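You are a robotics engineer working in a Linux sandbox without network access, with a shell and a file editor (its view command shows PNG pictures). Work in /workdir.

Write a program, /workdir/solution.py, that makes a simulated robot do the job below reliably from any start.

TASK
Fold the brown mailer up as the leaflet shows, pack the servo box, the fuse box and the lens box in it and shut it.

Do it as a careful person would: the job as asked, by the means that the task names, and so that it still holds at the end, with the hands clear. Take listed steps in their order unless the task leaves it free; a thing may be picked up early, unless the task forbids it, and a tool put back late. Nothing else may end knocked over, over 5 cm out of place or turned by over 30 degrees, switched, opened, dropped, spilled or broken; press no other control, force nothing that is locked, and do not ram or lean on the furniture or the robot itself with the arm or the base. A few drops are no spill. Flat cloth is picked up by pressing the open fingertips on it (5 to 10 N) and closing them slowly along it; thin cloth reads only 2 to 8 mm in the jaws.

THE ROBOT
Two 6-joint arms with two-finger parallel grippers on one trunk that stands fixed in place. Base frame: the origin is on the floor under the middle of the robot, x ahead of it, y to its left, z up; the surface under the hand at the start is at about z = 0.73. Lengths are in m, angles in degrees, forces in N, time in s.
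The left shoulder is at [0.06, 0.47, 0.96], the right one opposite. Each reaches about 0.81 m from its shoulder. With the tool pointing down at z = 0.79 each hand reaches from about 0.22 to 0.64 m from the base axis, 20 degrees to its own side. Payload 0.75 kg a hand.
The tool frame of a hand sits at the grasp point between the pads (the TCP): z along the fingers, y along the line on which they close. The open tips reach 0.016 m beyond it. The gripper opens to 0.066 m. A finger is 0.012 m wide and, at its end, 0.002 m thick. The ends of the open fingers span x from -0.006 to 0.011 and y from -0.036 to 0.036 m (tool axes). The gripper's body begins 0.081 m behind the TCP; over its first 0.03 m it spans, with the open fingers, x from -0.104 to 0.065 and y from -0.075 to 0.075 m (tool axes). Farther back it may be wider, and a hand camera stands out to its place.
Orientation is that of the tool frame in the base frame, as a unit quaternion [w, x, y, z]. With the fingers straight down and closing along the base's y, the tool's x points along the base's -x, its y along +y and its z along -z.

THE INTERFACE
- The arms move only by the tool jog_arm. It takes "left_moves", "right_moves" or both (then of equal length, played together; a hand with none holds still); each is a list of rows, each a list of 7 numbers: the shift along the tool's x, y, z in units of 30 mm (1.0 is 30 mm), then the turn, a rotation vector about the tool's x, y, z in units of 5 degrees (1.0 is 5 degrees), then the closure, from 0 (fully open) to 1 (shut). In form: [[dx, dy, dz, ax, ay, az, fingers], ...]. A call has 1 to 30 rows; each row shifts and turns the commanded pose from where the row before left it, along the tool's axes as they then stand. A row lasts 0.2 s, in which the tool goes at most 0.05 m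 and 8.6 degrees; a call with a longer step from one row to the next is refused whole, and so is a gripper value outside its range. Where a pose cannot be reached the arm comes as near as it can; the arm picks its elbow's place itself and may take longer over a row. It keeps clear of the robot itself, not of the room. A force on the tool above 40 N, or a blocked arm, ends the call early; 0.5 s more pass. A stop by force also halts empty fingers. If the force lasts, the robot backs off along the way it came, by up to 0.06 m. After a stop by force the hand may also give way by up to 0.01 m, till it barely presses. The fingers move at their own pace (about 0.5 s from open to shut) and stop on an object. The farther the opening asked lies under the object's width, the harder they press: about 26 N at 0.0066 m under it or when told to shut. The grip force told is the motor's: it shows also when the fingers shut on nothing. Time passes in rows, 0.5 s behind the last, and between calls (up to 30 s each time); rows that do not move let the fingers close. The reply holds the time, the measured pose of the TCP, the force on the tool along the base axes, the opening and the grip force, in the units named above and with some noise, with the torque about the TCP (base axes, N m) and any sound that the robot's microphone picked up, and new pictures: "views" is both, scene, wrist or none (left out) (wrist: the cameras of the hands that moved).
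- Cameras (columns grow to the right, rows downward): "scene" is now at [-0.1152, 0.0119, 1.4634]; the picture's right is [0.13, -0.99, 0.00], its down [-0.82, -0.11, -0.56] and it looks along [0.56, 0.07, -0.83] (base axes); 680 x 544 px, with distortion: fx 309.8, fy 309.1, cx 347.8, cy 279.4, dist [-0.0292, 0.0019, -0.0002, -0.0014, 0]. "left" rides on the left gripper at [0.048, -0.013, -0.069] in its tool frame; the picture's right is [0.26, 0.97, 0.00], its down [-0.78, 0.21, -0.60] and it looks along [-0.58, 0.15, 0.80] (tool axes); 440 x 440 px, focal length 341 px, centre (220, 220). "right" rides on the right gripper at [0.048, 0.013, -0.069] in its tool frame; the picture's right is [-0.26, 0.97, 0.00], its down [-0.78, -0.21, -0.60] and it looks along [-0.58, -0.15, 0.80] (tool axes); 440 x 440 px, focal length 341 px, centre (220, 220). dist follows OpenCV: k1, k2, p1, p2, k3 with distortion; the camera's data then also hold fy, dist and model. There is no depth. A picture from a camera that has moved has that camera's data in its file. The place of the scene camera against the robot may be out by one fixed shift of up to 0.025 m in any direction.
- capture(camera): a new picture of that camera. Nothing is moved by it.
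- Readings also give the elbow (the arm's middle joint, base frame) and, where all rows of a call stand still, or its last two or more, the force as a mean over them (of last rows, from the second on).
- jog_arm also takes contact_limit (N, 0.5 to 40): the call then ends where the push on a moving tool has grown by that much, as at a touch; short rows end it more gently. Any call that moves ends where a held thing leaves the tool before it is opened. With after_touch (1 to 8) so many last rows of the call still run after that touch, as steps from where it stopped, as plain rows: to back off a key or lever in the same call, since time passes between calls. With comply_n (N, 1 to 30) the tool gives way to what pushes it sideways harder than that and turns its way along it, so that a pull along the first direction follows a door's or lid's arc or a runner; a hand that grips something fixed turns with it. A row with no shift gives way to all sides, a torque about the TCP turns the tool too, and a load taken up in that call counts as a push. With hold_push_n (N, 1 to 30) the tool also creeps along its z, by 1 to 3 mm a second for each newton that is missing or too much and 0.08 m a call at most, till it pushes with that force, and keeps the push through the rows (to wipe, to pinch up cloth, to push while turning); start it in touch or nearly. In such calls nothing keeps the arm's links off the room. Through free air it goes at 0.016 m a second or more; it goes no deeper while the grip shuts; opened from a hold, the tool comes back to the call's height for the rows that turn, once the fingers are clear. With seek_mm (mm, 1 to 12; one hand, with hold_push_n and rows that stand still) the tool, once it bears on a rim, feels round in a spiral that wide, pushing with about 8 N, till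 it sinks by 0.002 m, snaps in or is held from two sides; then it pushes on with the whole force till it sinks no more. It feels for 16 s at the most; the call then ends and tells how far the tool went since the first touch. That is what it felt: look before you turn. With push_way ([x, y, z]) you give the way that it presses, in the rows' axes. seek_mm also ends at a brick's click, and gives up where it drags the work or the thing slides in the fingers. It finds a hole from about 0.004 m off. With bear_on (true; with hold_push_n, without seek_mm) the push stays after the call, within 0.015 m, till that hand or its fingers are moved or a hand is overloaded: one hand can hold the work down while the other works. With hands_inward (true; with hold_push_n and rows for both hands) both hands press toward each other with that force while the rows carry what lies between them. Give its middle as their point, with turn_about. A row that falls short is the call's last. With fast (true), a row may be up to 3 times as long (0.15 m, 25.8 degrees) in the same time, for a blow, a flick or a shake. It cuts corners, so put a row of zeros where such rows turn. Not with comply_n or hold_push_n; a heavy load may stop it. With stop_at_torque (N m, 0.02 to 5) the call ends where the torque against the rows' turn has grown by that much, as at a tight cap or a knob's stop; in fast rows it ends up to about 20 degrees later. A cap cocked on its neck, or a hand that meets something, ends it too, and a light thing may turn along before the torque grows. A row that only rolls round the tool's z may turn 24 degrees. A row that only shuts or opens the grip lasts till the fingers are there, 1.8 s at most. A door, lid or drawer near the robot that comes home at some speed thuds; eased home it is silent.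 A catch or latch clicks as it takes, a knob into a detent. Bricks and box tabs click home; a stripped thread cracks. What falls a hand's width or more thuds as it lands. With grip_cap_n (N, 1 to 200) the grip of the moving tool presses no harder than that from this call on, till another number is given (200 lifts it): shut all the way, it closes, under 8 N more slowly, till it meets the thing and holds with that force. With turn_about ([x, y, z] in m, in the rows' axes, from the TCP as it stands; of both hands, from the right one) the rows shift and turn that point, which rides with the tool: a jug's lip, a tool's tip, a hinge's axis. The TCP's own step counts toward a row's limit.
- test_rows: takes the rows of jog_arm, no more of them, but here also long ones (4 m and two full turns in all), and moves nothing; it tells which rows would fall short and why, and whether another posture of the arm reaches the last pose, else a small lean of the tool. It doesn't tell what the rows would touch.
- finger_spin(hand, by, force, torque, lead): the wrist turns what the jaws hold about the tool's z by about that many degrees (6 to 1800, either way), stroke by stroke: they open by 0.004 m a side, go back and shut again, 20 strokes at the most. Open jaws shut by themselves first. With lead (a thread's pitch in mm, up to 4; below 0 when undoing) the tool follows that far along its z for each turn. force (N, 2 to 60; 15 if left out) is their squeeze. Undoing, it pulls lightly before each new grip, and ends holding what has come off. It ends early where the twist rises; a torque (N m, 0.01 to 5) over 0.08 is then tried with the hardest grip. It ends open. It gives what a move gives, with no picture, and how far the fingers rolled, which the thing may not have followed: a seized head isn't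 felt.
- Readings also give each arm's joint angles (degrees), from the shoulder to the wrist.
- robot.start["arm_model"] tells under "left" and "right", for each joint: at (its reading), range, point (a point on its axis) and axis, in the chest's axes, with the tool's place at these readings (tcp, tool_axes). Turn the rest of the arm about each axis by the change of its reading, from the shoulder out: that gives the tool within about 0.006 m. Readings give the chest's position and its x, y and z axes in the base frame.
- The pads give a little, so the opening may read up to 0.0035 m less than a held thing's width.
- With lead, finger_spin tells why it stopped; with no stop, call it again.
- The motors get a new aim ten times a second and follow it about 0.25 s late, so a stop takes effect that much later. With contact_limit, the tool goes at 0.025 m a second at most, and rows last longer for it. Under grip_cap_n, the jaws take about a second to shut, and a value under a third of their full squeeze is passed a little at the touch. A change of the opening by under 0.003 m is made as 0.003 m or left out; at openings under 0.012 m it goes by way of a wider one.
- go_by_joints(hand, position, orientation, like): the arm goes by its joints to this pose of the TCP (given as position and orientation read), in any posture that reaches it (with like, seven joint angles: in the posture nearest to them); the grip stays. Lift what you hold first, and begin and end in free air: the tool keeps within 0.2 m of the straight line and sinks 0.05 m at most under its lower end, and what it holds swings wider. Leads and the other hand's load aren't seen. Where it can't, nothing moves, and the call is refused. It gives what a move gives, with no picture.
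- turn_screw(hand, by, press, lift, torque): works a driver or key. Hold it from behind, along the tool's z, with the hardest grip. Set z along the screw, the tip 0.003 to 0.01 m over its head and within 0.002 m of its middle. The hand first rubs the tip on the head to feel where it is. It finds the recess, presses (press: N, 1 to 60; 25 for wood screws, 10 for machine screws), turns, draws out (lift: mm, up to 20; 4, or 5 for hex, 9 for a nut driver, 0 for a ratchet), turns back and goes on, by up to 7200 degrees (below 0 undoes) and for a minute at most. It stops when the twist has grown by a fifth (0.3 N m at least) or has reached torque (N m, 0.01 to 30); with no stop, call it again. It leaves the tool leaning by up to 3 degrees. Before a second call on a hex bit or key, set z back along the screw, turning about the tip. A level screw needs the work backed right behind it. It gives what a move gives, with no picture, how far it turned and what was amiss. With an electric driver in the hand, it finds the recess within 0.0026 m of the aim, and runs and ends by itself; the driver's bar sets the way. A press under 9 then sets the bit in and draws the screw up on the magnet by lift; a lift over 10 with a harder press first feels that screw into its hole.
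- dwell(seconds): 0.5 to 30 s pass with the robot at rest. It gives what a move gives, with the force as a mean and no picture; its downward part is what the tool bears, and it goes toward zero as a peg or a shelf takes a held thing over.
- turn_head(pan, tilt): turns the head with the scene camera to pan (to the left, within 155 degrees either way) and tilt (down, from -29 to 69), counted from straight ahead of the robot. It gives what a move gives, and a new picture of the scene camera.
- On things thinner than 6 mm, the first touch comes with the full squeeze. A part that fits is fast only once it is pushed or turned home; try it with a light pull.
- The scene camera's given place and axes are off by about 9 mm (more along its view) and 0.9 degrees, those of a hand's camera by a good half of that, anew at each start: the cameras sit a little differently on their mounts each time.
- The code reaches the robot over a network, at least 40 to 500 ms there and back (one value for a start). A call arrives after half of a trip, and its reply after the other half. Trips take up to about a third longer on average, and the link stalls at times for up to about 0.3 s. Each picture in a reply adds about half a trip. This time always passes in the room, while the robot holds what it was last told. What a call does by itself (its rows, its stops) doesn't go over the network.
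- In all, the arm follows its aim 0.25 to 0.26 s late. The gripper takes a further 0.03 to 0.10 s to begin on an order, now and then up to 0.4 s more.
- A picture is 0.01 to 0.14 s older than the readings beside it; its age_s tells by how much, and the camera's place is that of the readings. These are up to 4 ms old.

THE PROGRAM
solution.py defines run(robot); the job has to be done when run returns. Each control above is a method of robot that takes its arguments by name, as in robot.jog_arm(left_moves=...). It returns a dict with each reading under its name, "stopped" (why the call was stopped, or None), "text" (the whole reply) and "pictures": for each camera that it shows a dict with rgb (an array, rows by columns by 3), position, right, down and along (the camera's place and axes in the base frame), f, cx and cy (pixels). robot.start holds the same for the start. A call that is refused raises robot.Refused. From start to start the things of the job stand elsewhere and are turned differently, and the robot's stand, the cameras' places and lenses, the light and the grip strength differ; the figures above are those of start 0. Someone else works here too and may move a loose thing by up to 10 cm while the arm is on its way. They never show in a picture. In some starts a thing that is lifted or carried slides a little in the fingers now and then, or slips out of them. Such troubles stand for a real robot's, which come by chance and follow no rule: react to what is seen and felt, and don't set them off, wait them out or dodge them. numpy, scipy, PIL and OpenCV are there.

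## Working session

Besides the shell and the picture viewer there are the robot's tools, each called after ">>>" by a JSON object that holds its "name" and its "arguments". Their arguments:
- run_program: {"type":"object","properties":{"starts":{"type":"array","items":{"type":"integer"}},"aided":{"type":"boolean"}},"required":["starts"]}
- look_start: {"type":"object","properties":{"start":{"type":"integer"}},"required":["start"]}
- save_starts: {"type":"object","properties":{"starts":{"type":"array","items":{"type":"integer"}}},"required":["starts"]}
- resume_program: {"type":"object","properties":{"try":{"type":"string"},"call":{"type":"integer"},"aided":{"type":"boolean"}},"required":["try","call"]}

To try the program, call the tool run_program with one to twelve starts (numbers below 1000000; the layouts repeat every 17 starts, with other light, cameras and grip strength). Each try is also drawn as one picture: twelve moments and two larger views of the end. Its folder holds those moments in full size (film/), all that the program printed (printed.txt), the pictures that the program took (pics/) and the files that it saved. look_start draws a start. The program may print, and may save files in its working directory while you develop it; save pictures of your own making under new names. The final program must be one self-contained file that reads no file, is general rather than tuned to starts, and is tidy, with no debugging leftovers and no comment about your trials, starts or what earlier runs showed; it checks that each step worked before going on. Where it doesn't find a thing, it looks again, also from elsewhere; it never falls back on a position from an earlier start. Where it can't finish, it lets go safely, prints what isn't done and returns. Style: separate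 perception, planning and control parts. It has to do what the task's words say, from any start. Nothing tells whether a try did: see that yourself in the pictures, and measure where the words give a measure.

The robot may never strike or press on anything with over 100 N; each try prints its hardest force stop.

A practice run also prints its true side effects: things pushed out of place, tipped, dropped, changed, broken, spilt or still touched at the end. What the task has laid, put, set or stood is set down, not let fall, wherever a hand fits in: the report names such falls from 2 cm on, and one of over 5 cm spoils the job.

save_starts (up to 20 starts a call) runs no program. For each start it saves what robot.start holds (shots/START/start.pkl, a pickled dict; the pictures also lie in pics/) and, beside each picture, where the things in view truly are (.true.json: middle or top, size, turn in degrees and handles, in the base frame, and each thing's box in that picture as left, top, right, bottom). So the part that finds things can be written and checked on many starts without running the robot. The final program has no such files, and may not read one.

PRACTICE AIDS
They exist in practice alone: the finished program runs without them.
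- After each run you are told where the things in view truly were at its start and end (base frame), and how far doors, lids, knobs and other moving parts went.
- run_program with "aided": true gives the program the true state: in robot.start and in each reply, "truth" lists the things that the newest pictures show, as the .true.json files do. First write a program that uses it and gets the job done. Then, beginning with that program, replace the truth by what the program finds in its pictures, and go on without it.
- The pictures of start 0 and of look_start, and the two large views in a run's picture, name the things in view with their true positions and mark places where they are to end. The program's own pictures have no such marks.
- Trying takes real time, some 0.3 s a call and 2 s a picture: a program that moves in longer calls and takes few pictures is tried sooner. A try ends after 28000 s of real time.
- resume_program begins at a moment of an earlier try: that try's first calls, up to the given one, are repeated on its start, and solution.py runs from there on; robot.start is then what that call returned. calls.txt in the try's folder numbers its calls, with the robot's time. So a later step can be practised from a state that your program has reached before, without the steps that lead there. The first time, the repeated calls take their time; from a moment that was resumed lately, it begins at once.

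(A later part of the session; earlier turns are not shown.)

```bash
cd /workdir; cat src/k_control.py src/m_skills.py
```

```text
# ----------------------------------------------------------------------------
# Control
# ----------------------------------------------------------------------------

SAG_PER_METRE = np.radians([0, 2.65, 1.3, 5.5, 5.5, 0])
UNLOADED_PLAY = np.radians([0.3, 0.22, 0.29, 0.22, 0.13, 0.34])
JOINT_STIFFNESS = vec(55, 265, 227, 37, 37, 10)


def blend(a, b, share):
    swing = from_rotvec(share * to_rotvec(a.axes.T @ b.axes))
    return Pose(a.position + share * (b.position - a.position), a.axes @ swing, b.grip)


def steps_between(a, b, step, step_angle):
    angle = np.degrees(np.linalg.norm(to_rotvec(a.axes.T @ b.axes)))
    return max(1, int(np.ceil(max(np.linalg.norm(b.position - a.position) / step, angle / step_angle) - 1e-6)))


def subdivide(paths, step, step_angle):
    """The paths of one or two hands, cut together into short steps; their first poses are left out."""
    length = max(len(path) for path in paths.values())
    paths = {hand: path + path[-1:] * (length - len(path)) for hand, path in paths.items()}
    fine = {hand: [] for hand in paths}
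    for k in range(1, length):
        count = max(steps_between(path[k - 1], path[k], step, step_angle) for path in paths.values())
        for hand, path in paths.items():
            fine[hand] += [blend(path[k - 1], path[k], (i + 1) / count) for i in range(count)]
    return fine


def jog_row(a, b):
    shift = a.axes.T @ (b.position - a.position) / 0.03
    swing = np.degrees(to_rotvec(a.axes.T @ b.axes)) / 5
    return [float(value) for value in (*shift, *swing, b.grip)]


class Arm:
    """What an arm was last told: the true pose wanted, and the command that makes up for its errors.

    `push` is the force that the hand is to exert at `pusher`, a point in the tool's frame.
    """

    def __init__(self, hand, goal, command, joints):
        self.hand, self.goal, self.command, self.joints = hand, goal, command, joints
        self.slack, self.push, self.pusher = np.zeros(6), np.zeros(3), TIP
        self.carrying = False

    def command_for(self, pose, belief):
        zeros, foot = belief.x[ZEROS[self.hand]], belief.x[FOOT[self.hand]]
        true = inverse_kinematics(self.hand, pose.position - foot, pose.axes, self.joints + zeros)
        if true is None:
            raise Failure(f"the {self.hand} arm cannot reach {np.round(pose.position, 3)}")
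        tool, axes, pivots, directions = chain(self.hand, true)
        sag = SAG_PER_METRE * (directions * np.cross(tool - 0.12 * axes[:, 2] - pivots, -Z)).sum(1)
        torques = (directions * np.cross(tool + axes @ self.pusher - pivots, self.push)).sum(1)
        joints = true - zeros + torques / JOINT_STIFFNESS
        play = UNLOADED_PLAY + 0.42 * np.abs(sag)
        self.slack = np.clip(self.slack + 6 * (joints - self.joints), -play, play)
        self.joints, self.goal = joints, pose
        return Pose(*chain(self.hand, joints + self.slack - sag)[:2], pose.grip)


class Rig:
    """Moves the hands in true coordinates, with the calibration held in the belief."""

    def __init__(self, robot):
        self.robot, self.reply, self.belief, self.arms = robot, robot.start, Belief(), {}
        self.clicks = 0
        for hand in SIDE:
            self.resync(hand, 0.0)

    def call(self, name, **arguments):
        try:
            reply = getattr(self.robot, name)(**arguments)
        except self.robot.Refused as refusal:
            raise Failure(f"{name} was refused ({refusal})") from refusal
        self.clicks += str(reply.get("heard")).count("click")
        self.reply = {**self.reply, "pictures": {}, "heard": None, **reply}
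        return self.reply

    def resync(self, hand, grip, command=None):
        """Takes the arm's command to be its measured pose, as it is after a stop."""
        command = command or Pose(*read_pose(self.reply, hand), grip)
        self.arms[hand] = Arm(hand, self.pose(hand, grip), command, read_joints(self.reply, hand))

    def pose(self, hand, grip=None):
        tool = self.belief.arm(hand, read_joints(self.reply, hand))[:2]
        return Pose(*tool, self.arms[hand].goal.grip if grip is None else grip)

    def goal(self, hand):
        return self.arms[hand].goal

    def opening(self, hand):
        return self.reply[hand + "_gripper_width"]

    def tip(self, hand, finger=0):
        position, axes, _ = self.pose(hand)
        return position + axes @ (TIP + Y * finger * self.opening(hand) / 2)

    def torque(self, hand):
        return vec(*self.reply[hand + "_wrist_torque"])

    def lag(self, hand):
        return self.pose(hand).position - self.goal(hand).position

    def jump(self, hand, pose):
        """Goes by the joints to a pose in free air; the command is then known exactly."""
        self.command_by_joints(hand, pose)
        self.resync(hand, self.goal(hand).grip, self.arms[hand].command)

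    def command_by_joints(self, hand, pose):
        x, y, z, w = Rotation.from_matrix(pose.axes).as_quat()
        self.call("go_by_joints", hand=hand, position=[float(c) for c in pose.position],
                  orientation=[float(c) for c in (w, x, y, z)])
        self.arms[hand].command = pose._replace(grip=self.arms[hand].command.grip)

    def move(self, paths, step=0.03, step_angle=6.5, hold=0, **options):
        """Moves one or both hands along straight lines through poses."""
        wanted = subdivide({h: [self.goal(h)] + list(path) for h, path in paths.items()}, step, step_angle)
        commands = {h: [self.arms[h].command_for(p, self.belief) for p in path]
                    for h, path in wanted.items()}
        self.follow({h: path + path[-1:] * hold for h, path in commands.items()}, options)

    def follow(self, commands, options):
        while any(commands.values()):
            commands = subdivide({h: [self.arms[h].command] + path for h, path in commands.items()}, 0.048, 8.4)
            played = self.play({h: path[:30] for h, path in commands.items()}, options)
            commands = {h: path[played:] for h, path in commands.items()}

    def play(self, commands, options):
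        """Sends one call's worth of commands and tells how many of them were carried out."""
        rows = {h + "_moves": [jog_row(a, b) for a, b in zip([self.arms[h].command] + path, path)]
                for h, path in commands.items()}
        reply = self.call("jog_arm", **rows, **options)
        stop = reply["stopped"] or ("out of reach" if "out of reach" in reply["text"] else "")
        row = re.search(r"stopped in row (\d+)", reply["text"])
        played = int(row.group(1)) if row else max(len(path) for path in commands.values())
        for hand, path in commands.items():
            self.arms[hand].command = path[played - 1]
        if "left the tool" in stop and not any(self.arms[hand].carrying for hand in commands):
            self.take_up_again(commands)
        elif stop:
            for hand in SIDE:
                self.resync(hand, self.arms[hand].command.grip)
            raise Failure(f"a move was cut short ({stop})")
        return played

    def take_up_again(self, moving):
        """Restores the commands that a harmless stop has reset to where the hands then were."""
        wanted = {hand: arm.command for hand, arm in self.arms.items()}
        for hand, arm in self.arms.items():
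            arm.command = Pose(*read_pose(self.reply, hand), wanted[hand].grip)
            if hand not in moving:
                self.follow({hand: [wanted[hand]]}, {})
        for hand in moving:
            self.command_by_joints(hand, wanted[hand])

    def go(self, hand, *poses, **options):
        self.move({hand: poses}, **options)

    def shift(self, hand, by, **options):
        self.go(hand, shifted(self.goal(hand), by), **options)

    def grip(self, hand, grip, hold=2, **options):
        self.go(hand, self.goal(hand)._replace(grip=grip), hold=hold, **options)

    def land(self, hand, pose, step=0.004, **options):
        """Goes slowly to a nearby pose, making up for how far the hand now is beside its goal."""
        self.go(hand, shifted(pose, -self.lag(hand) * (1, 1, 0)), step=step, **options)

    def back_out(self, hand, distance, **options):
        self.shift(hand, -distance * self.goal(hand).axes[:, 2], **options)

    def exert(self, hand, force, finger=0, at=TIP):
        """Sets the force that a point of a finger is to exert in the moves that follow."""
        self.arms[hand].push = np.zeros(3) + force
        self.arms[hand].pusher = at + Y * finger * self.opening(hand) / 2

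    def press(self, hand, force, finger=0):
        """Makes a hand push down with a force where it stands; 0 lets go."""
        start = self.arms[hand].push
        for share in (0.4, 1.0) if force else (1.0,):
            self.exert(hand, start + share * (-Z * force - start), finger)
            self.go(hand, self.goal(hand))

    def pressing(self, hand):
        return self.arms[hand].push.any()

    def wait(self, seconds):
        self.call("dwell", seconds=seconds)

    def view(self, camera):
        return View(camera, self.call("capture", camera=camera))


FREE_GRIP = {"grip_cap_n": 200}
TOWING_PUSH = 11


class Skills:
    """Looking, travelling and holding: what all steps of the job are made of."""

    def __init__(self, robot):
        self.rig = Rig(robot)
        self.belief = self.rig.belief
        self.bay, self.boxes, self.last_views = None, {}, {}
        self.former = {}  # the angles that folds had before the latest work on them

    def view(self, camera):
        self.last_views[camera] = self.rig.view(camera)
        return self.last_views[camera]

    def look(self, *hands, slip=0.7 * MM):
        """Updates the belief from the scene camera and some hands' cameras; the mailer may have moved by `slip`."""
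        self.belief.unsettle(slip, 0.7)
        outcome = updated(self.belief, [self.view(camera) for camera in ("scene", *hands)], self.former)
        self.belief.adopt(outcome.belief)
        return outcome

    def measure(self, hand, hinges, slip=3 * MM):
        """Looks at some hinges from where they are best seen, till their angles are known."""
        joints = {h: read_joints(self.rig.reply, h) for h in SIDE}
        view, looks = self.last_views[hand].imagined(joints, {h: self.rig.opening(h) for h in SIDE}), 0
        for pose in best_vantages(self.belief, self.obstacles(hand), view, hinges)[:8]:
            with contextlib.suppress(NoWay):
                self.travel(hand, pose, hold=2)
                missed, looks = self.look(hand, slip=slip).missed, looks + 1
                unknown = [name for name in hinges if not self.belief.knows(name) or (name in missed and looks == 1)]
                if not unknown:
                    self.former = {}
                    return
                if looks == 4:
                    break
                self.belief.expect(unknown[0], self.belief.fold(unknown[0]), 30)
        raise Failure(f"the {hinges[0]} part is not to be seen")

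    def obstacles(self, hand, belief=None, without=None, load=(), other_at_home=False):
        other = OTHER[hand]
        pose = home(other) if other_at_home else self.rig.pose(other)
        clouds = [box_cloud(box) for box in self.boxes.values() if box.name != without]
        clouds.append(arm_cloud(other, upright_joints(other, pose.position, pose.axes), pose.grip))
        return Obstacles(hand, (belief or self.belief).frames(), self.bay, np.vstack(clouds), load)

    def both_obstacles(self, **options):
        """The obstacles for each hand while the other is at home."""
        return {hand: self.obstacles(hand, other_at_home=True, **options) for hand in SIDE}

    def travel(self, hand, goal, **options):
        if self.rig.pressing(hand):
            self.retire(hand)
        route = plan_route(self.obstacles(hand), self.rig.goal(hand), goal, waypoints(self.belief, hand))
        self.rig.go(hand, *route, **options)

    def approach(self, hand, plan, back=0.06):
        """Travels to just before the pose that plan() gives, looks again from there, and moves in."""
        for _ in range(3):
            pose = off_table(plan())
            self.travel(hand, above(pose, back), hold=2, **FREE_GRIP)
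            self.look(hand)
            if np.linalg.norm(off_table(plan()).position - pose.position) < 0.012:
                pose = off_table(plan())
                self.rig.go(hand, above(pose, back), pose)
                return
        raise Failure("the mailer does not stay in its place")

    def retire(self, hand, back=0.06):
        """Lifts a hand off what it bears on."""
        self.rig.exert(hand, 0)
        pose = self.rig.goal(hand)
        self.rig.go(hand, shifted(pose, 8 * MM * Z), above(pose, back))

    def go_home(self, hand):
        if np.linalg.norm(self.rig.goal(hand).position - home(hand).position) > 0.03:
            self.travel(hand, home(hand), **FREE_GRIP)

    def let_go(self):
        """Frees both hands from wherever a step has left them, and takes them home."""
        for hand in sorted(SIDE, key=self.rig.pressing):
            self.rig.exert(hand, 0)
            with contextlib.suppress(Failure):
                if self.rig.tip(hand)[2] < TABLE + 0.2:
                    self.rig.grip(hand, grip_for(self.rig.opening(hand) / MM + 10), **FREE_GRIP)
                    self.rig.back_out(hand, 0.06, step=0.012)
            with contextlib.suppress(Failure):
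                self.travel(hand, home(hand), **FREE_GRIP)
            self.rig.jump(hand, home(hand))

    def ensure(self, aim, done, act, tries=3):
        """Acts till an aim is seen to be reached; after a mishap the hands let go and all is looked at anew."""
        for _ in range(tries):
            if done():
                return
            try:
                act()
            except Failure as failure:
                print(f"While trying to {aim}: {failure}.")
                self.let_go()
                self.look(slip=0.01)
        if not done():
            raise Failure(f"could not {aim}")

    @contextlib.contextmanager
    def folding(self, outcomes):
        """Work on hinges: afterwards they are expected at the given (angle, spread), or after a mishap anywhere."""
        before = {name: self.belief.fold(name) for name in outcomes}
        self.former = {name: angle for name, angle in before.items() if abs(outcomes[name][0] - angle) > 12}
        try:
            yield
        except Failure:
            for name, (angle, spread) in outcomes.items():
                self.belief.expect(name, (angle + before[name]) / 2, max(spread, abs(angle - before[name]) / 3))
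            raise
        for name, (angle, spread) in outcomes.items():
            self.belief.expect(name, angle, spread)

    def bear_on(self, hand, plan, force, finger=0, back=0.06):
        """Sets fingertips on the place that plan() gives and keeps pressing there."""
        if not self.rig.pressing(hand):
            self.approach(hand, lambda: shifted(plan(), 8 * MM * Z), back)
            self.rig.land(hand, plan())
            self.rig.press(hand, force, finger)

    def anchor(self, hand):
        """Holds the blank down with both fingers, rocking the hand till they bear alike."""
        rig = self.rig
        if not rig.pressing(hand):
            self.bear_on(hand, lambda: anchor_pose(self.belief, hand), 20)
            self.belief.doubt(hand + " inner", 4)
            for _ in range(4):
                pose = rig.goal(hand)
                axis = unit(np.cross(pose.axes[:, 1], Z))
                torque = rig.torque(hand) @ axis
                if abs(torque) < 0.22:
                    break
                rig.go(hand, swung(pose, pose.position + pose.axes @ TIP, axis, np.clip(0.8 * torque, -0.6, 0.6)), hold=2)

    def tow(self, place):
        """Slides the mailer toward a place under a fingertip of each hand."""
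        rig = self.rig
        holds, place = tow_plan(self.belief, self.both_obstacles, place)
        for hand in SIDE:
            self.go_home(hand)
        for hand, hold in holds.items():
            self.bear_on(hand, lambda: towing_pose(self.belief, hand, hold), TOWING_PUSH)
        start, offsets = self.belief.x[POSE].copy(), {hand: np.zeros(3) for hand in SIDE}
        held = {hand: rig.goal(hand)._replace(position=rig.pose(hand).position) for hand in SIDE}
        self.belief.x[POSE] = place
        self.belief.loosen(POSE, (5 * MM, 5 * MM, 0.04))
        for leg in np.split(np.linspace(start, place, 11)[1:], (4, 7, 9)):
            paths = {hand: [towed(held[hand], start, step) for step in leg] for hand in SIDE}
            for hand, path in paths.items():
                rig.exert(hand, TOWING_PUSH * (0.33 * unit(path[-1].position - rig.pose(hand).position) - Z))
            rig.move({hand: [shifted(pose, offsets[hand]) for pose in paths[hand]] for hand in SIDE}, step=0.008)
            for hand, path in paths.items():
                offsets[hand] += 0.8 * (path[-1].position - rig.pose(hand).position) * (1, 1, 0)
        for hand in SIDE:
            rig.exert(hand, -TOWING_PUSH * Z)
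        rig.move({hand: [shifted(rig.goal(hand), rig.lag(hand))] for hand in SIDE})
        for hand in SIDE:
            self.retire(hand)
        self.look(*SIDE)

    def bend(self, hand, hinge, top, pose, panel, lever, moment):
        """Pushes a hinge over to an angle, holds it there till the crease has set, and eases off."""
        def normal(angle):
            return inner_normal(self.belief, panel, {hinge: angle})

        def short_of(angle):
            return shifted(pose(angle), -0.012 * normal(angle))

        self.approach(hand, lambda: short_of(self.belief.fold(hinge)))
        start = self.belief.fold(hinge)
        for part in np.array_split(np.linspace(start, top, 2 + int((top - start) / 7)), 2):
            self.rig.exert(hand, normal(part[-1]) * moment / lever)
            self.rig.go(hand, *map(pose, part), step=0.012 * min(1, lever / 0.1))
        self.rig.wait(10)
        self.rig.exert(hand, 0)
        end = max(start, 0.55 * top - 15)
        self.rig.go(hand, *map(pose, np.linspace(top, end, 6)), short_of(end), step=0.015)
        self.retire(hand)


class Boxes(Skills):
    """Finding and moving the small boxes."""

    def standing_height(self, place):
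        frames, point = self.belief.frames(), vec(*place[:2], TABLE + CARD)[None]
        return CARD if min(panel_gap(frames, name, point) for name in PANELS) < 2 * MM else 0.0

    def sight_box(self, hand, name, near):
        """Updates a box's place from a hand's camera; tells whether the box is near that place."""
        box = fit_box(self.belief, self.view(hand), name, near, self.standing_height(near))
        if box and box.place[1] < self.bay.left + 0.08:
            self.boxes[name] = box
            return True
        return False

    def inspect(self, name, near):
        """Looks closely at a place where a box may be."""
        target = vec(*near[:2], TABLE + BOX_HEIGHT)
        hands = sorted(SIDE, key=lambda hand: np.linalg.norm(target - SHOULDER[hand]))
        for hand, spin in itertools.product(hands[:1 + (abs(near[1]) < 0.1)], (0, 150)):
            pose = vantage_near(self.obstacles(hand), target, 0.2, 0, -20 * (spin > 0) + 20 * (spin == 0), spin, 0.025)
            if pose is not None:
                with contextlib.suppress(NoWay):
                    self.travel(hand, pose, hold=2)
                    if self.sight_box(hand, name, target):
                        return True
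        return False

    def search_views(self):
        """Views of the bay: the scene camera's with the arms out of its way, then the hands' from above."""
        for hand in SIDE:
            self.go_home(hand)
        yield self.view("scene")
        middle = (self.bay.left + self.bay.right) / 2
        for hand, x, y in itertools.product(SIDE, (0.27, 0.46), (0.22, 0.05)):
            pose = vantage_near(self.obstacles(hand), vec(x, middle + SIDE[hand] * y, TABLE), 0.32, 0, 10, 90)
            if pose is not None:
                self.go_home(OTHER[hand])
                self.travel(hand, pose, hold=2)
                yield self.view(hand)

    def find_box(self, name):
        last, tried = self.boxes.pop(name, None), []
        centre = last.place[:2] if last else vec(0.38, (self.bay.left + self.bay.right) / 2)
        for view in self.search_views():
            spots = spot_boxes(self.belief, view, name, self.bay)
            for spot in sorted(spots, key=lambda spot: np.linalg.norm(spot - centre) + (spot[1] > self.bay.left)):
                taken = [box.place[:2] for box in self.boxes.values()]
                if all(np.linalg.norm(spot - other) > 0.015 for other in tried + taken):
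                    if self.inspect(name, spot):
                        return
                    tried.append(spot)
        raise Failure(f"the {name} box is not to be seen")

    def box(self, name):
        if name not in self.boxes:
            self.find_box(name)
        return self.boxes[name]

    def check_boxes(self, names):
        """Finds those of some boxes again that the scene camera does not show where they were."""
        view = self.view("scene")
        for name in names:
            box = self.boxes.get(name)
            spots = spot_boxes(self.belief, view, name, self.bay)
            if box is None or not (any(np.linalg.norm(spot - box.place[:2]) < 0.015 for spot in spots)
                                   or self.inspect(name, box.place)):
                self.find_box(name)

    def grasps(self, name):
        """The grasps for a box; for one at the bay's border they may reach over it."""
        box = self.box(name)
        grasps = rated_grasps(box, self.both_obstacles(without=name))
        if not grasps:
            self.bay.clearings.append(box.place)
        return grasps or rated_grasps(box, self.both_obstacles(without=name))

    def holds(self, hand, width):
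        return width - 4.5 * MM < self.rig.opening(hand) < width + 2 * MM

    def pick(self, name, grasp):
        """Grips a box, if it is still where the grasp was planned; tells whether it does."""
        rig, hand, planned = self.rig, grasp.hand, self.boxes[name]
        self.go_home(OTHER[hand])
        self.travel(hand, shifted(grasp_pose(planned, grasp), HOVER * Z), hold=2, **FREE_GRIP)
        if not self.sight_box(hand, name, planned.place):
            self.find_box(name)
            return False
        turned = wrap(self.boxes[name].yaw - planned.yaw, 180)
        box = self.boxes[name] = self.boxes[name]._replace(yaw=planned.yaw + turned)
        if abs(turned) > 8 or np.linalg.norm(box.place - planned.place) > 8 * MM:
            return False
        pose = grasp_pose(box, grasp)
        rig.go(hand, shifted(pose, 0.025 * Z), hold=1)
        rig.land(hand, pose, step=0.006, hold=1)
        if rig.lag(hand)[2] < 4 * MM:
            rig.grip(hand, 1.0, hold=4, grip_cap_n=15)
            if self.holds(hand, grasp_width(box, grasp)):
                return True
            rig.grip(hand, pose.grip, **FREE_GRIP)
        rig.shift(hand, HOVER * Z)
        return False

    def transfer(self, name, grasp, target, inside=False):
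        """Carries a box, low over the table, to a target and sees where it has come to stand."""
        if not self.pick(name, grasp):
            return
        rig, hand, box = self.rig, grasp.hand, self.boxes[name]
        held = grasp_pose(box, grasp)
        obstacles = self.obstacles(hand, without=name, load=(box_cloud(box) - held.position) @ held.axes)
        over, down = (pose._replace(grip=1.0) for pose in (way_in(target, grasp, inside), grasp_pose(target, grasp)))
        stops = [shifted(held, 0.025 * Z)._replace(grip=1.0), over]
        beside = shifted(down, self.belief.point(-20, SIDE[hand] * 160, 28) - target.place)
        if inside and obstacles.room_at(beside) > CLEARANCE:
            stops.insert(1, beside)
        try:
            route = [pose for a, b in zip(stops, stops[1:])
                     for pose in plan_route(obstacles, a, b, waypoints(self.belief, hand))]
            rig.arms[hand].carrying = True
            rig.go(hand, stops[0], step=0.012)
            rig.go(hand, *route, hold=2)
            if not self.holds(hand, grasp_width(box, grasp)):
                raise Failure(f"the {name} box has slipped out")
            down = shifted(down, -rig.lag(hand) * (1, 1, 0))
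            rig.go(hand, shifted(down, 6 * MM * Z), step=0.015)
            rig.go(hand, down, step=0.003, hold=1)
        except Failure:
            del self.boxes[name]
            raise
        finally:
            rig.arms[hand].carrying = False
        self.boxes[name] = target
        rig.grip(hand, grasp_pose(target, grasp, 5).grip, **FREE_GRIP)
        rig.go(hand, shifted(way_in(target, grasp, inside), 0 * Z if inside else 0.04 * Z), step=0.02, hold=2)
        if not (self.sight_box(hand, name, target.place) or self.inspect(name, target.place)):
            self.find_box(name)

    def park(self, names, zones, later=None):
        """Moves one of some boxes out of some zones, if it may be to where it is no hindrance later and easy to pack."""
        packing = supposed(self.belief, work_places(self.bay)[1], OPEN_BOX) if later else self.belief
        for name in names:
            plan = parking_plan(self.box(name), self.grasps(name), self.bay, self.both_obstacles(without=name), zones, later,
                                slot(packing, name), self.both_obstacles(belief=packing, without=name))
            if plan:
                return self.transfer(name, *plan)
        raise NoWay(f"no free place for the {' or '.join(names)} box")

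    def make_room(self, needed, later):
        """Clears the outlines `needed` of boxes, and as far as there is room also those needed `later`."""
        def standing_in(zones):
            return [name for name in BOX_SIZE if zones.gap(self.box(name)) < 2 * MM]

        needed, later = Zones(needed), Zones(later)
        self.check_boxes(BOX_SIZE)
        self.ensure("move the boxes out of the way", lambda: not standing_in(needed),
                    lambda: self.park(standing_in(needed), needed, later), tries=8)
```

```bash
cd /workdir; cat src/c_belief.py
```

```text
# ----------------------------------------------------------------------------
# Perception
# ----------------------------------------------------------------------------

def white_balanced(image):
    """The image with the colour cast of its light, nearly grey parts taken out."""
    pixels = image[::4, ::4].reshape(-1, 3) + 1
    warmth = np.log(pixels[:, 0] / pixels[:, 2])
    grey = pixels[(pixels[:, 1] > 80) & (pixels.max(1) < 245) & (warmth > -0.35) & (warmth < 0.16)]
    return image / np.median(grey / grey[:, 1:2], 0) if len(grey) > 200 else image


class View:
    """A picture with the readings that belong to it."""

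    def __init__(self, name, reply):
        picture = reply["pictures"][name]
        self.name, self.rgb = name, np.ascontiguousarray(picture["rgb"])
        self.focal = vec(picture["f"], picture.get("fy", picture["f"]))
        self.centre = vec(picture["cx"], picture["cy"])
        self.dist = picture.get("dist", np.zeros(5))
        self.position = vec(*picture["position"])
        self.axes = Rotation.from_matrix(np.array([picture[k] for k in ("right", "down", "along")]).T).as_matrix()
        self.joints = {hand: read_joints(reply, hand) for hand in SIDE}
        self.opening = {hand: reply[hand + "_gripper_width"] for hand in SIDE}
        if name in SIDE:
            position, axes = read_pose(reply, name)
            self.position, self.axes = axes.T @ (self.position - position), axes.T @ self.axes
        self.smooth = white_balanced(cv2.GaussianBlur(self.rgb.astype(np.float32), (0, 0), 0.8))

    def imagined(self, joints, opening):
        """The geometry of a view that this hand's camera would have with the arms at other joint angles."""
        view = copy.copy(self)
        view.joints, view.opening = joints, opening
        return view


class Camera:
    """A view's camera at an estimated pose."""

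    def __init__(self, view, position, axes):
        self.view, self.position, self.axes = view, position, axes

    def depth(self, points):
        return (points - self.position) @ self.axes[:, 2]

    def project(self, points):
        local = (points - self.position) @ self.axes
        p = local[..., :2] / np.maximum(local[..., 2:], 0.005)
        k1, k2, p1, p2 = self.view.dist[:4]
        if k1:
            p = np.clip(p, -2, 2)
            x, y, r2 = p[..., 0], p[..., 1], (p * p).sum(-1)
            p = p * (1 + k1 * r2 + k2 * r2 * r2)[..., None] + np.stack(
                [2 * p1 * x * y + p2 * (r2 + 2 * x * x), p1 * (r2 + 2 * y * y) + 2 * p2 * x * y], -1)
        return p * self.view.focal + self.view.centre

    def gradient(self, points, normals):
        """How many pixels along `normals` the points' pictures move for each metre that they move."""
        here = self.project(points)
        return np.stack([((self.project(points + 1e-5 * d) - here) * normals).sum(-1) / 1e-5 for d in (X, Y, Z)], -1)


POSE = slice(0, 3)
FOLD = {name: 3 + k for k, name in enumerate(HINGES)}
ZEROS = {"left": slice(19, 25), "right": slice(25, 31)}
MOUNT = {"left": slice(31, 37), "right": slice(37, 43), "scene": slice(43, 49)}
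FOOT = {"left": slice(49, 52), "right": slice(52, 55)}
CALIBRATION, JITTER = slice(19, 55), slice(55, 61)


class Belief:
    """Gaussian estimate of the mailer's pose and folds and of the errors in joint zeros, cameras and arm feet.

    The last six entries hold the pose error of the one picture that is being fitted.
    """

    def __init__(self):
        self.x = np.zeros(JITTER.stop)
        spread = np.full(JITTER.stop, 1e-4)
        spread[POSE] = 0.3, 0.3, 1.0
        for hand in SIDE:
            spread[ZEROS[hand]] = np.radians([1.2, 0.7, 0.7, 3.5, 2.0, 3.0])
            spread[FOOT[hand]] = 5 * MM, 5 * MM, 2 * MM
            spread[MOUNT[hand]] = [4 * MM] * 3 + [0.007] * 3
        spread[MOUNT["scene"]] = [15 * MM] * 3 + [0.012] * 3
        self.cov = np.diag(spread ** 2)
        self.jitter = np.repeat([0.5 * MM, 0.002], 3)

    def copy(self):
        return copy.deepcopy(self)

    def reset(self, index, value, spread):
        self.x[index] = value
        self.cov[index, :] = 0
        self.cov[:, index] = 0
        self.loosen(index, spread)

    def loosen(self, index, spread):
        extra = np.zeros(len(self.x))
        extra[index] = np.square(spread)
        self.cov += np.diag(extra)

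    def spread(self, index):
        return np.sqrt(np.diag(self.cov)[index])

    def expect(self, name, degrees, spread):
        self.reset(FOLD[name], np.radians(degrees), np.radians(spread))

    def knows(self, name):
        return self.spread(FOLD[name]) < np.radians(3.5)

    def doubt(self, name, spread):
        self.loosen(FOLD[name], np.radians(spread))

    def unsettle(self, slip, creep):
        """Allows for the mailer having slipped (m) and for its raised folds having crept (degrees)."""
        self.loosen(POSE, (slip, slip, slip / 0.12))
        for name in HINGES:
            if any(self.fold(hinge) > 4 for hinge in lineage(name)):
                self.doubt(name, creep)

    def adopt(self, other):
        self.x, self.cov = other.x.copy(), other.cov.copy()

    def end_calibration(self):
        """Holds the robot's errors fixed from now on; what is left of them is put down to the single pictures."""
        self.reset(CALIBRATION, self.x[CALIBRATION], 1e-5)
        self.jitter = 1.6 * self.jitter

    @property
    def origin(self):
        return vec(self.x[0], self.x[1], TABLE)

    @property
    def axes(self):
        return turn(Z, self.x[2])

    def fold(self, name):
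        return np.degrees(self.x[FOLD[name]])

    def frames(self, folds=None):
        angles = {name: self.x[k] for name, k in FOLD.items()}
        angles.update({name: np.radians(angle) for name, angle in (folds or {}).items()})
        return panel_frames(self.origin, self.axes, angles)

    def point(self, u, v, z, panel="floor", folds=None):
        """Where a point of a panel is, given in flat coordinates (mm); `folds` overrides angles."""
        rotation, shift = self.frames(folds)[panel]
        return rotation @ vec(u, v, z) * MM + shift

    def arm(self, hand, joints):
        tool, axes, pivots, directions = chain(hand, joints + self.x[ZEROS[hand]])
        return tool + self.x[FOOT[hand]], axes, pivots + self.x[FOOT[hand]], directions

    def camera(self, view):
        mount, jitter = self.x[MOUNT[view.name]], self.x[JITTER]
        position, axes = view.position + mount[:3], from_rotvec(mount[3:]) @ view.axes
        if view.name in SIDE:
            tool, tool_axes = self.arm(view.name, view.joints[view.name])[:2]
            position, axes = tool + tool_axes @ position, tool_axes @ axes
        return Camera(view, position + jitter[:3], from_rotvec(jitter[3:]) @ axes)

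    def jacobian(self, view, panels, points, gradients):
        """Change of measurements with the state, given their gradients in the places of panel points."""
        rows = np.zeros((len(points), len(self.x)))

        def swing(pivot, axis):
            return (np.cross(axis, points - pivot) * gradients).sum(1)

        rows[:, :2], rows[:, 2] = gradients[:, :2], swing(self.origin, Z)
        frames = self.frames()
        for name, column in FOLD.items():
            moved = np.isin(panels, [p for p in PANELS if name in lineage(p)])
            rotation, shift = frames[name]
            rows[:, column] = moved * swing(rotation @ PANELS[name].hinge + shift, rotation @ PANELS[name].axis)
        eye, carrier = self.camera(view).position, np.eye(3)
        if view.name in SIDE:
            _, carrier, pivots, directions = self.arm(view.name, view.joints[view.name])
            rows[:, ZEROS[view.name]] = -np.stack([swing(*joint) for joint in zip(pivots, directions)], 1)
            rows[:, FOOT[view.name]] = -gradients
        for columns, axes in ((MOUNT[view.name], carrier), (JITTER, np.eye(3))):
            rows[:, columns] = -np.hstack([gradients @ axes, np.cross(points - eye, gradients) @ axes])
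        return rows


def card_mask(view):
    """The pixels that have the colour of brown card."""
    red, green, blue = np.moveaxis(np.log(view.smooth + 4), 2, 0)
    warmth = red - blue
    return (warmth > 0.22) & (warmth < 0.95) & (red - green > 0.15 * warmth) & (red - green < 0.62 * warmth)


def robot_mask(belief, view, spread=20):
    """The pixels that the robot may cover, with all that is black within `spread` pixels of its arms."""
    camera, mask = belief.camera(view), np.zeros(view.rgb.shape[:2], np.uint8)

    def cover(solid):
        between = np.vstack([(solid[:, None] * t + solid * (1 - t)).reshape(-1, 3) for t in (0.2, 0.5, 1)])
        between = between[camera.depth(between) > 0.015]
        if len(between):
            cv2.fillConvexPoly(mask, cv2.convexHull(camera.project(between).astype(np.int32)), 1)

    for hand in SIDE:
        tool, axes, pivots, _ = belief.arm(hand, view.joints[hand])
        for part in both_fingers(FINGER, view.opening[hand]) + ([] if hand == view.name else HAND_BODY):
            cover(tool + part @ axes.T)
        if hand != view.name:
            cover(np.vstack([pivots[k] + box_corners([-30] * 3, [30] * 3) for k in (2, 3)]))
    if spread:
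        dark = (view.smooth.max(2) < 75) & ~card_mask(view) & (grown(mask, spread) > 0)
        mask |= cv2.morphologyEx(dark.astype(np.uint8), cv2.MORPH_OPEN, np.ones((7, 7), np.uint8))
    for y in np.arange(-0.6, 0.6, 0.1):
        cover(np.array([(x, y + dy, PLATE_TOP) for x in (0, PLATE_FRONT) for dy in (0, 0.1)]))
    return grown(mask, 4)


def grown(mask, pixels):
    return cv2.dilate(mask, np.ones((2 * pixels + 1,) * 2, np.uint8))


class TableMap:
    """A grid over the table, seen from above; rows run along x and columns along y."""

    def __init__(self, cell, corner=(0.05, -0.5), size=(0.75, 1.2)):
        self.cell = cell
        rows, columns = np.mgrid[0:int(size[0] / cell), 0:int(size[1] / cell)]
        self.places = vec(*corner) + cell * np.stack([rows, columns], -1)
        self.xs, self.ys = self.places[:, 0, 0], self.places[0, :, 1]

    def sample(self, camera, image, height):
        points = np.dstack([self.places, np.full(self.places.shape[:2], TABLE + height)])
        pixels = np.where(camera.depth(points)[..., None] > 0.03, camera.project(points), -9)
        return cv2.remap(image.astype(np.float32), pixels.astype(np.float32), None, cv2.INTER_LINEAR)


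def match_mailer(belief, view, yaws):
    """Where on the table the mailer's shape, folded as believed, best covers the card in a view: x, y and yaw."""
    grid, half, camera = TableMap(4 * MM), 90, belief.camera(view)
    evidence = np.where(robot_mask(belief, view) | (view.smooth.max(2) < 45), 0, np.where(card_mask(view), 1, -1))
    evidence = np.pad(grid.sample(camera, evidence, 0), half)
    trial, best = belief.copy(), (-np.inf,)
    for trial.x[2] in yaws:
        shape = np.zeros((2 * half + 1,) * 2, np.uint8)
        for name, (rotation, shift) in trial.frames().items():
            rays = PANELS[name].outline @ rotation.T + shift - camera.position
            cast = camera.position + rays * (TABLE - camera.position[2]) / np.minimum(rays[:, 2:], -0.01)
            cv2.fillPoly(shape, [np.round((cast - trial.origin)[:, 1::-1] / grid.cell + half).astype(np.int32)], 1)
        scores = cv2.matchTemplate(evidence, 2 * shape.astype(np.float32) - grown(shape, 6), cv2.TM_CCORR)
        cell = np.unravel_index(np.argmax(scores), scores.shape)
        best = max(best, (scores[cell], *grid.places[cell], trial.x[2]))
    return vec(*best[1:])


Edges = namedtuple("Edges", "panels points pixels normals outline")


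def visible_edges(belief, view):
    """The edge pieces that a view should show. On the mailer's outline, the normals point away from the card."""
    camera, frames = belief.camera(view), belief.frames()
    points = np.array([flat @ frames[name][0].T + frames[name][1] for name, flat in zip(EDGE_PANELS, EDGE_POINTS)])
    pixels, depth = camera.project(points), camera.depth(points[:, 2])
    tangents = pixels[:, -1] - pixels[:, 0]
    keep = ((depth > 0.04) & (np.linalg.norm(tangents, axis=1) > 2.5)
            & np.all((pixels[:, 2] > -30) & (pixels[:, 2] < vec(*view.rgb.shape[1::-1]) + 30), 1))
    panels, points, pixels, depth, tangents = (a[keep] for a in (EDGE_PANELS, points, pixels, depth, tangents))
    middle, pixel_size = points[:, 2], depth[:, None] / view.focal[0]
    across = unit(np.cross(points[:, -1] - points[:, 0], middle - camera.position))
    probes = [middle + side * reach * across for reach in (0.3 * MM, 3 * pixel_size) for side in (-1, 1)]
    ranges, faces = cast_rays(frames, camera.position, np.vstack(probes))
    ranges, faces = ranges.reshape(4, -1), faces.reshape(4, -1, 3)
    empty = np.isinf(ranges)
    unhidden = np.abs(np.minimum(*ranges[:2]) - 1) * depth < 2.5 * MM
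    outline = (empty[0] != empty[1]) & np.all(empty[:2] == empty[2:], 0)
    crease = ~empty.any(0) & (np.linalg.norm(faces[0] - faces[1], axis=1) > 0.5) & (pixel_size[:, 0] < 1.1 * MM)
    away = camera.project(middle + np.where(empty[0], -1, 1)[:, None] * MM * across) - pixels[:, 2]
    normals = unit(tangents[:, ::-1] * (-1, 1))
    normals *= np.sign((away * normals).sum(1))[:, None]
    keep = unhidden & (outline | crease)
    return Edges(*(a[keep] for a in (panels, points, pixels, normals, outline)))


def find_steps(view, mask, edges, reach, count=4):
    """For each edge piece, the offsets of the clearest steps along its normal and their odds of being that edge."""
    offsets = np.arange(-reach - 2.0, reach + 2.1, 0.5)
    line = edges.pixels[:, :, None] + offsets[:, None] * edges.normals[:, None, None]
    where = [line[..., 1], line[..., 0]]
    hidden = map_coordinates(mask, where, order=0, cval=1).any(1)
    red, blue = (map_coordinates(view.smooth[..., k], where, order=1).mean(1) for k in (0, 2))
    signal = np.where(hidden, np.nan, np.where(edges.outline[:, None], red - blue, red))
    fall = np.nan_to_num(signal[:, :-6] - signal[:, 6:])
    fall = np.where(edges.outline[:, None], fall, np.abs(fall))
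    before, at, after = fall[:, :-2], fall[:, 1:-1], fall[:, 2:]
    contrast = at / (np.maximum(red[:, 1:-7], red[:, 7:-1]) + 20)
    odds = np.where(edges.outline[:, None], 600 * (contrast - 0.09), 300 * (contrast - 0.05))
    odds = np.clip(odds, 0, np.where(edges.outline, 100, 25)[:, None])
    odds *= (at > before) & (at >= after) & (before > 0) & (after > 0)
    fine = offsets[4:-4] + 0.25 * (before - after) / np.minimum(before - 2 * at + after, -1e-6)
    best = np.argsort(-odds / (1 + (offsets[4:-4] / reach) ** 2), 1)[:, :count]
    return np.take_along_axis(fine, best, 1), np.take_along_axis(odds, best, 1)


def best_pairing(mean, cov, rows, steps, odds, noise, width=24):
    """Pairs edge pieces with steps by a beam search over Kalman updates: the best mean, covariance and score."""
    means, covs, scores = mean[None], cov[None], np.zeros(1)
    for k in np.argsort(np.einsum("ij,jk,ik->i", rows, cov, rows) / (odds.max(1) + 1e-9)):
        gains = covs @ rows[k]
        variances = (gains @ rows[k] + noise[k] ** 2)[:, None]
        errors = steps[k] - (means @ rows[k])[:, None]
        rewards = np.log(odds[k] + 1e-9) - 0.5 * (np.log(2 * np.pi * variances) + errors ** 2 / variances)
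        skip = np.where(rewards.max(1) > 1, -2.0, 0.0)
        options = scores[:, None] + np.column_stack([rewards, skip])
        parents, picks = np.unravel_index(np.argsort(-options, None)[:width], options.shape)
        alive = options[parents, picks] > options.max() - 25
        parents, picks = parents[alive], picks[alive]
        weighted = gains[parents] / variances[parents] * (picks < len(odds[k]))[:, None]
        means = means[parents] + weighted * errors[parents, np.minimum(picks, len(odds[k]) - 1), None]
        covs = covs[parents] - weighted[:, :, None] * gains[parents, None]
        scores = options[parents, picks]
    return means[0], covs[0], scores[0]


def edge_model(belief, view, edges):
    """How the edges' places (in pixels along their normals) change with the state, and how true the model is."""
    gradients = belief.camera(view).gradient(edges.points[:, 2], edges.normals)
    error = np.where(edges.outline, 0.3, 0.6) * MM * np.linalg.norm(gradients, axis=1)
    return belief.jacobian(view, edges.panels, edges.points[:, 2], gradients), error


def uncovered(mask, edges):
    return ~map_coordinates(mask, edges.pixels.T[::-1], order=0, cval=1).any(0)


Fit = namedtuple("Fit", "belief score found missed")


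def fit_edges(prior, view, mask, begin):
    """Fits the mailer's edges in a view, setting out from the state `begin`.

    Also gives a score, the share of the outline that was found, and the panels whose outline was not.
    """
    fit = prior.copy()
    fit.x = begin.copy()
    for slack, limit in ((1.5, 60), (1.0, 40), (0.6, 8), (0.5, 4)):
        edges = visible_edges(fit, view)
        if len(edges.panels) < 4:
            return Fit(prior, 0, 0, set())
        rows, error = edge_model(fit, view, edges)
        reach = np.clip(3 * np.sqrt(np.einsum("ij,jk,ik->i", rows, prior.cov, rows).max()), 4, limit)
        steps, odds = find_steps(view, mask, edges, np.ceil(reach))
        noise = np.hypot(slack, error)
        change, fit.cov, score = best_pairing(prior.x - fit.x, prior.cov, rows, steps, odds, noise)
        fit.x = fit.x + change
    found = np.any((np.abs(steps - (rows @ change)[:, None]) < 2.5 * noise[:, None]) & (odds > 0), 1)
    expected = edges.outline & uncovered(mask, edges)
    found, panels = found[expected], edges.panels[expected]
    missed = {name for name in PANELS if (panels == name).sum() >= 4 and found[panels == name].mean() < 0.35}
    return Fit(fit, score, found.mean() if len(found) else 1, missed)


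def fit_mailer(belief, view):
    """The best fit of the mailer in a view; folds that are little known are tried from several angles."""
    prior, mask = belief.copy(), robot_mask(belief, view)
    prior.reset(JITTER, 0, prior.jitter)
    best = fit_edges(prior, view, mask, prior.x)
    for index in FOLD.values():
        base, count = best.belief.x, int(np.degrees(prior.spread(index)) / 7.4)
        for angle in prior.x[index] + np.radians(15) * np.arange(-count, count + 1):
            if count and abs(angle - base[index]) > np.radians(7) and np.radians(-8) < angle < np.radians(135):
                begin = base.copy()
                begin[index] = angle
                best = max(best, fit_edges(prior, view, mask, begin), key=lambda fit: fit.score)
    best.belief.reset(JITTER, 0, 1e-4)
    return best


def search_mailer(belief, view):
    """The best fit of the mailer in a view when it may lie anywhere on the table."""
    moved = belief.copy()
    moved.reset(POSE, match_mailer(belief, view, np.radians(np.arange(-180, 180, 4))), (0.02, 0.02, 0.1))
    moved.cov[POSE, POSE] += np.diag(np.square([*2 * belief.spread(MOUNT[view.name])[:2], 0]))
    return fit_mailer(moved, view)


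def trusted(fit):
    return fit.score > 10 and fit.found >= (0.5 if fit.score > 25 else 0.75)


Outcome = namedtuple("Outcome", "score belief seen missed")


def fit_in_turn(belief, views, score):
    """Fits several views one after another; `seen` names the cameras whose views fitted."""
    seen, missed = set(), set()
    for view in views:
        fit = fit_mailer(belief, view)
        missed |= fit.missed
        if trusted(fit):
            belief, score, seen = fit.belief, score + fit.score, seen | {view.name}
    return Outcome(score, belief, seen, missed)


def updated(belief, views, former):
    """The best outcome of fitting some views of one moment; the first is the scene camera's.

    The views are tried from the belief as it is, as it would be after a knock, and with the `former` angles of folds
    that were just worked on. Where that leaves something unexplained, they are also tried with the mailer anywhere
    on the table and with the missed panels folded otherwise.
    """
    def best_with(prior, odds):
        outcomes.extend(fit_in_turn(prior, order, odds) for order in [views, views[::-1]][:len(views)])
        return max(outcomes, key=lambda outcome: outcome.score)

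    outcomes, knocked = [], belief.copy()
    knocked.unsettle(8 * MM, 5)
    best_with(belief, 0)
    best = best_with(knocked, -8)
    if former:
        unchanged = knocked.copy()
        for name, angle in former.items():
            unchanged.expect(name, angle, 7)
        best = best_with(unchanged, -12)
    if "scene" not in best.seen:
        fit = search_mailer(knocked, views[0])
        if trusted(fit):
            knocked.reset(POSE, fit.belief.x[POSE], (8 * MM, 8 * MM, 0.07))
            best = best_with(knocked, -12)
    if best.missed:
        knocked.x = best.belief.x.copy()
        for name in {hinge for panel in best.missed for hinge in lineage(panel)}:
            knocked.doubt(name, 30 if name in best.missed else 6)
        best = best_with(knocked, -14)
    return best


FINGER_EDGES = MM * np.array([np.linspace(a, b, 9)[2:-2] for a, b in (  # the outline of a fingertip as its camera sees it
    ((11.2, 11.25, 0), (9.07, 1.5, 15.5)), ((9.07, 0, 15.5), (-1, 0, 15.5)), ((-1, 0, 15.5), (-6.88, 1.73, 0)))])


def fit_fingers(belief, view):
    """The belief with a hand camera's mount fitted to where the black fingertips appear in its view."""
    fit, mount, offsets = belief.copy(), MOUNT[view.name], np.arange(-24, 24.1, 0.5)
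    for noise in (4, 2.5, 2.5):
        tool, axes = fit.arm(view.name, view.joints[view.name])[:2]
        points, camera = tool + np.vstack(both_fingers(FINGER_EDGES, view.opening[view.name])) @ axes.T, fit.camera(view)
        pixels = camera.project(points)
        normals = unit((pixels[:, -1] - pixels[:, 0])[:, ::-1] * (-1, 1))
        inside = np.repeat(pixels[0::3, 0] + pixels[2::3, -1], 3, 0) / 2
        normals *= np.sign(((pixels[:, 2] - inside) * normals).sum(1))[:, None]
        line = pixels[:, :, None] + offsets[:, None] * normals[:, None, None]
        light = map_coordinates(view.smooth[..., 1], [line[..., 1], line[..., 0]], order=1).mean(1)
        rise = (light[:, 6:] - light[:, :-6]) * (light[:, :-6] < 70)
        peak = np.maximum(rise - 0.6 * rise.max(1, keepdims=True), 1e-9)
        gradients, rows = camera.gradient(points[:, 2], normals), np.zeros((6, len(fit.x)))
        rows[:, mount] = -np.hstack([gradients @ axes, np.cross(points[:, 2] - camera.position, gradients) @ axes])
        steps, odds = (peak @ offsets[3:-3] / peak.sum(1))[:, None], 300 * (rise.max(1, keepdims=True) > 25)
        change, fit.cov, _ = best_pairing(belief.x - fit.x, belief.cov, rows, steps, odds, np.full(6, noise))
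        fit.x = fit.x + change
    return fit


def spreads_after(belief, view):
    """The spreads that the belief would have after a view."""
    edges, cov = visible_edges(belief, view), belief.cov.copy()
    cov[JITTER, JITTER] = np.diag(belief.jitter ** 2)
    rows, error = edge_model(belief, view, edges)
    noise = np.hypot(0.5, error) * np.where(edges.outline, 1.5, 3)
    rows = (rows / noise[:, None])[uncovered(robot_mask(belief, view, 0), edges)]
    return np.sqrt(np.diag(cov - cov @ rows.T @ np.linalg.solve(rows @ cov @ rows.T + np.eye(len(rows)), rows @ cov)))
```

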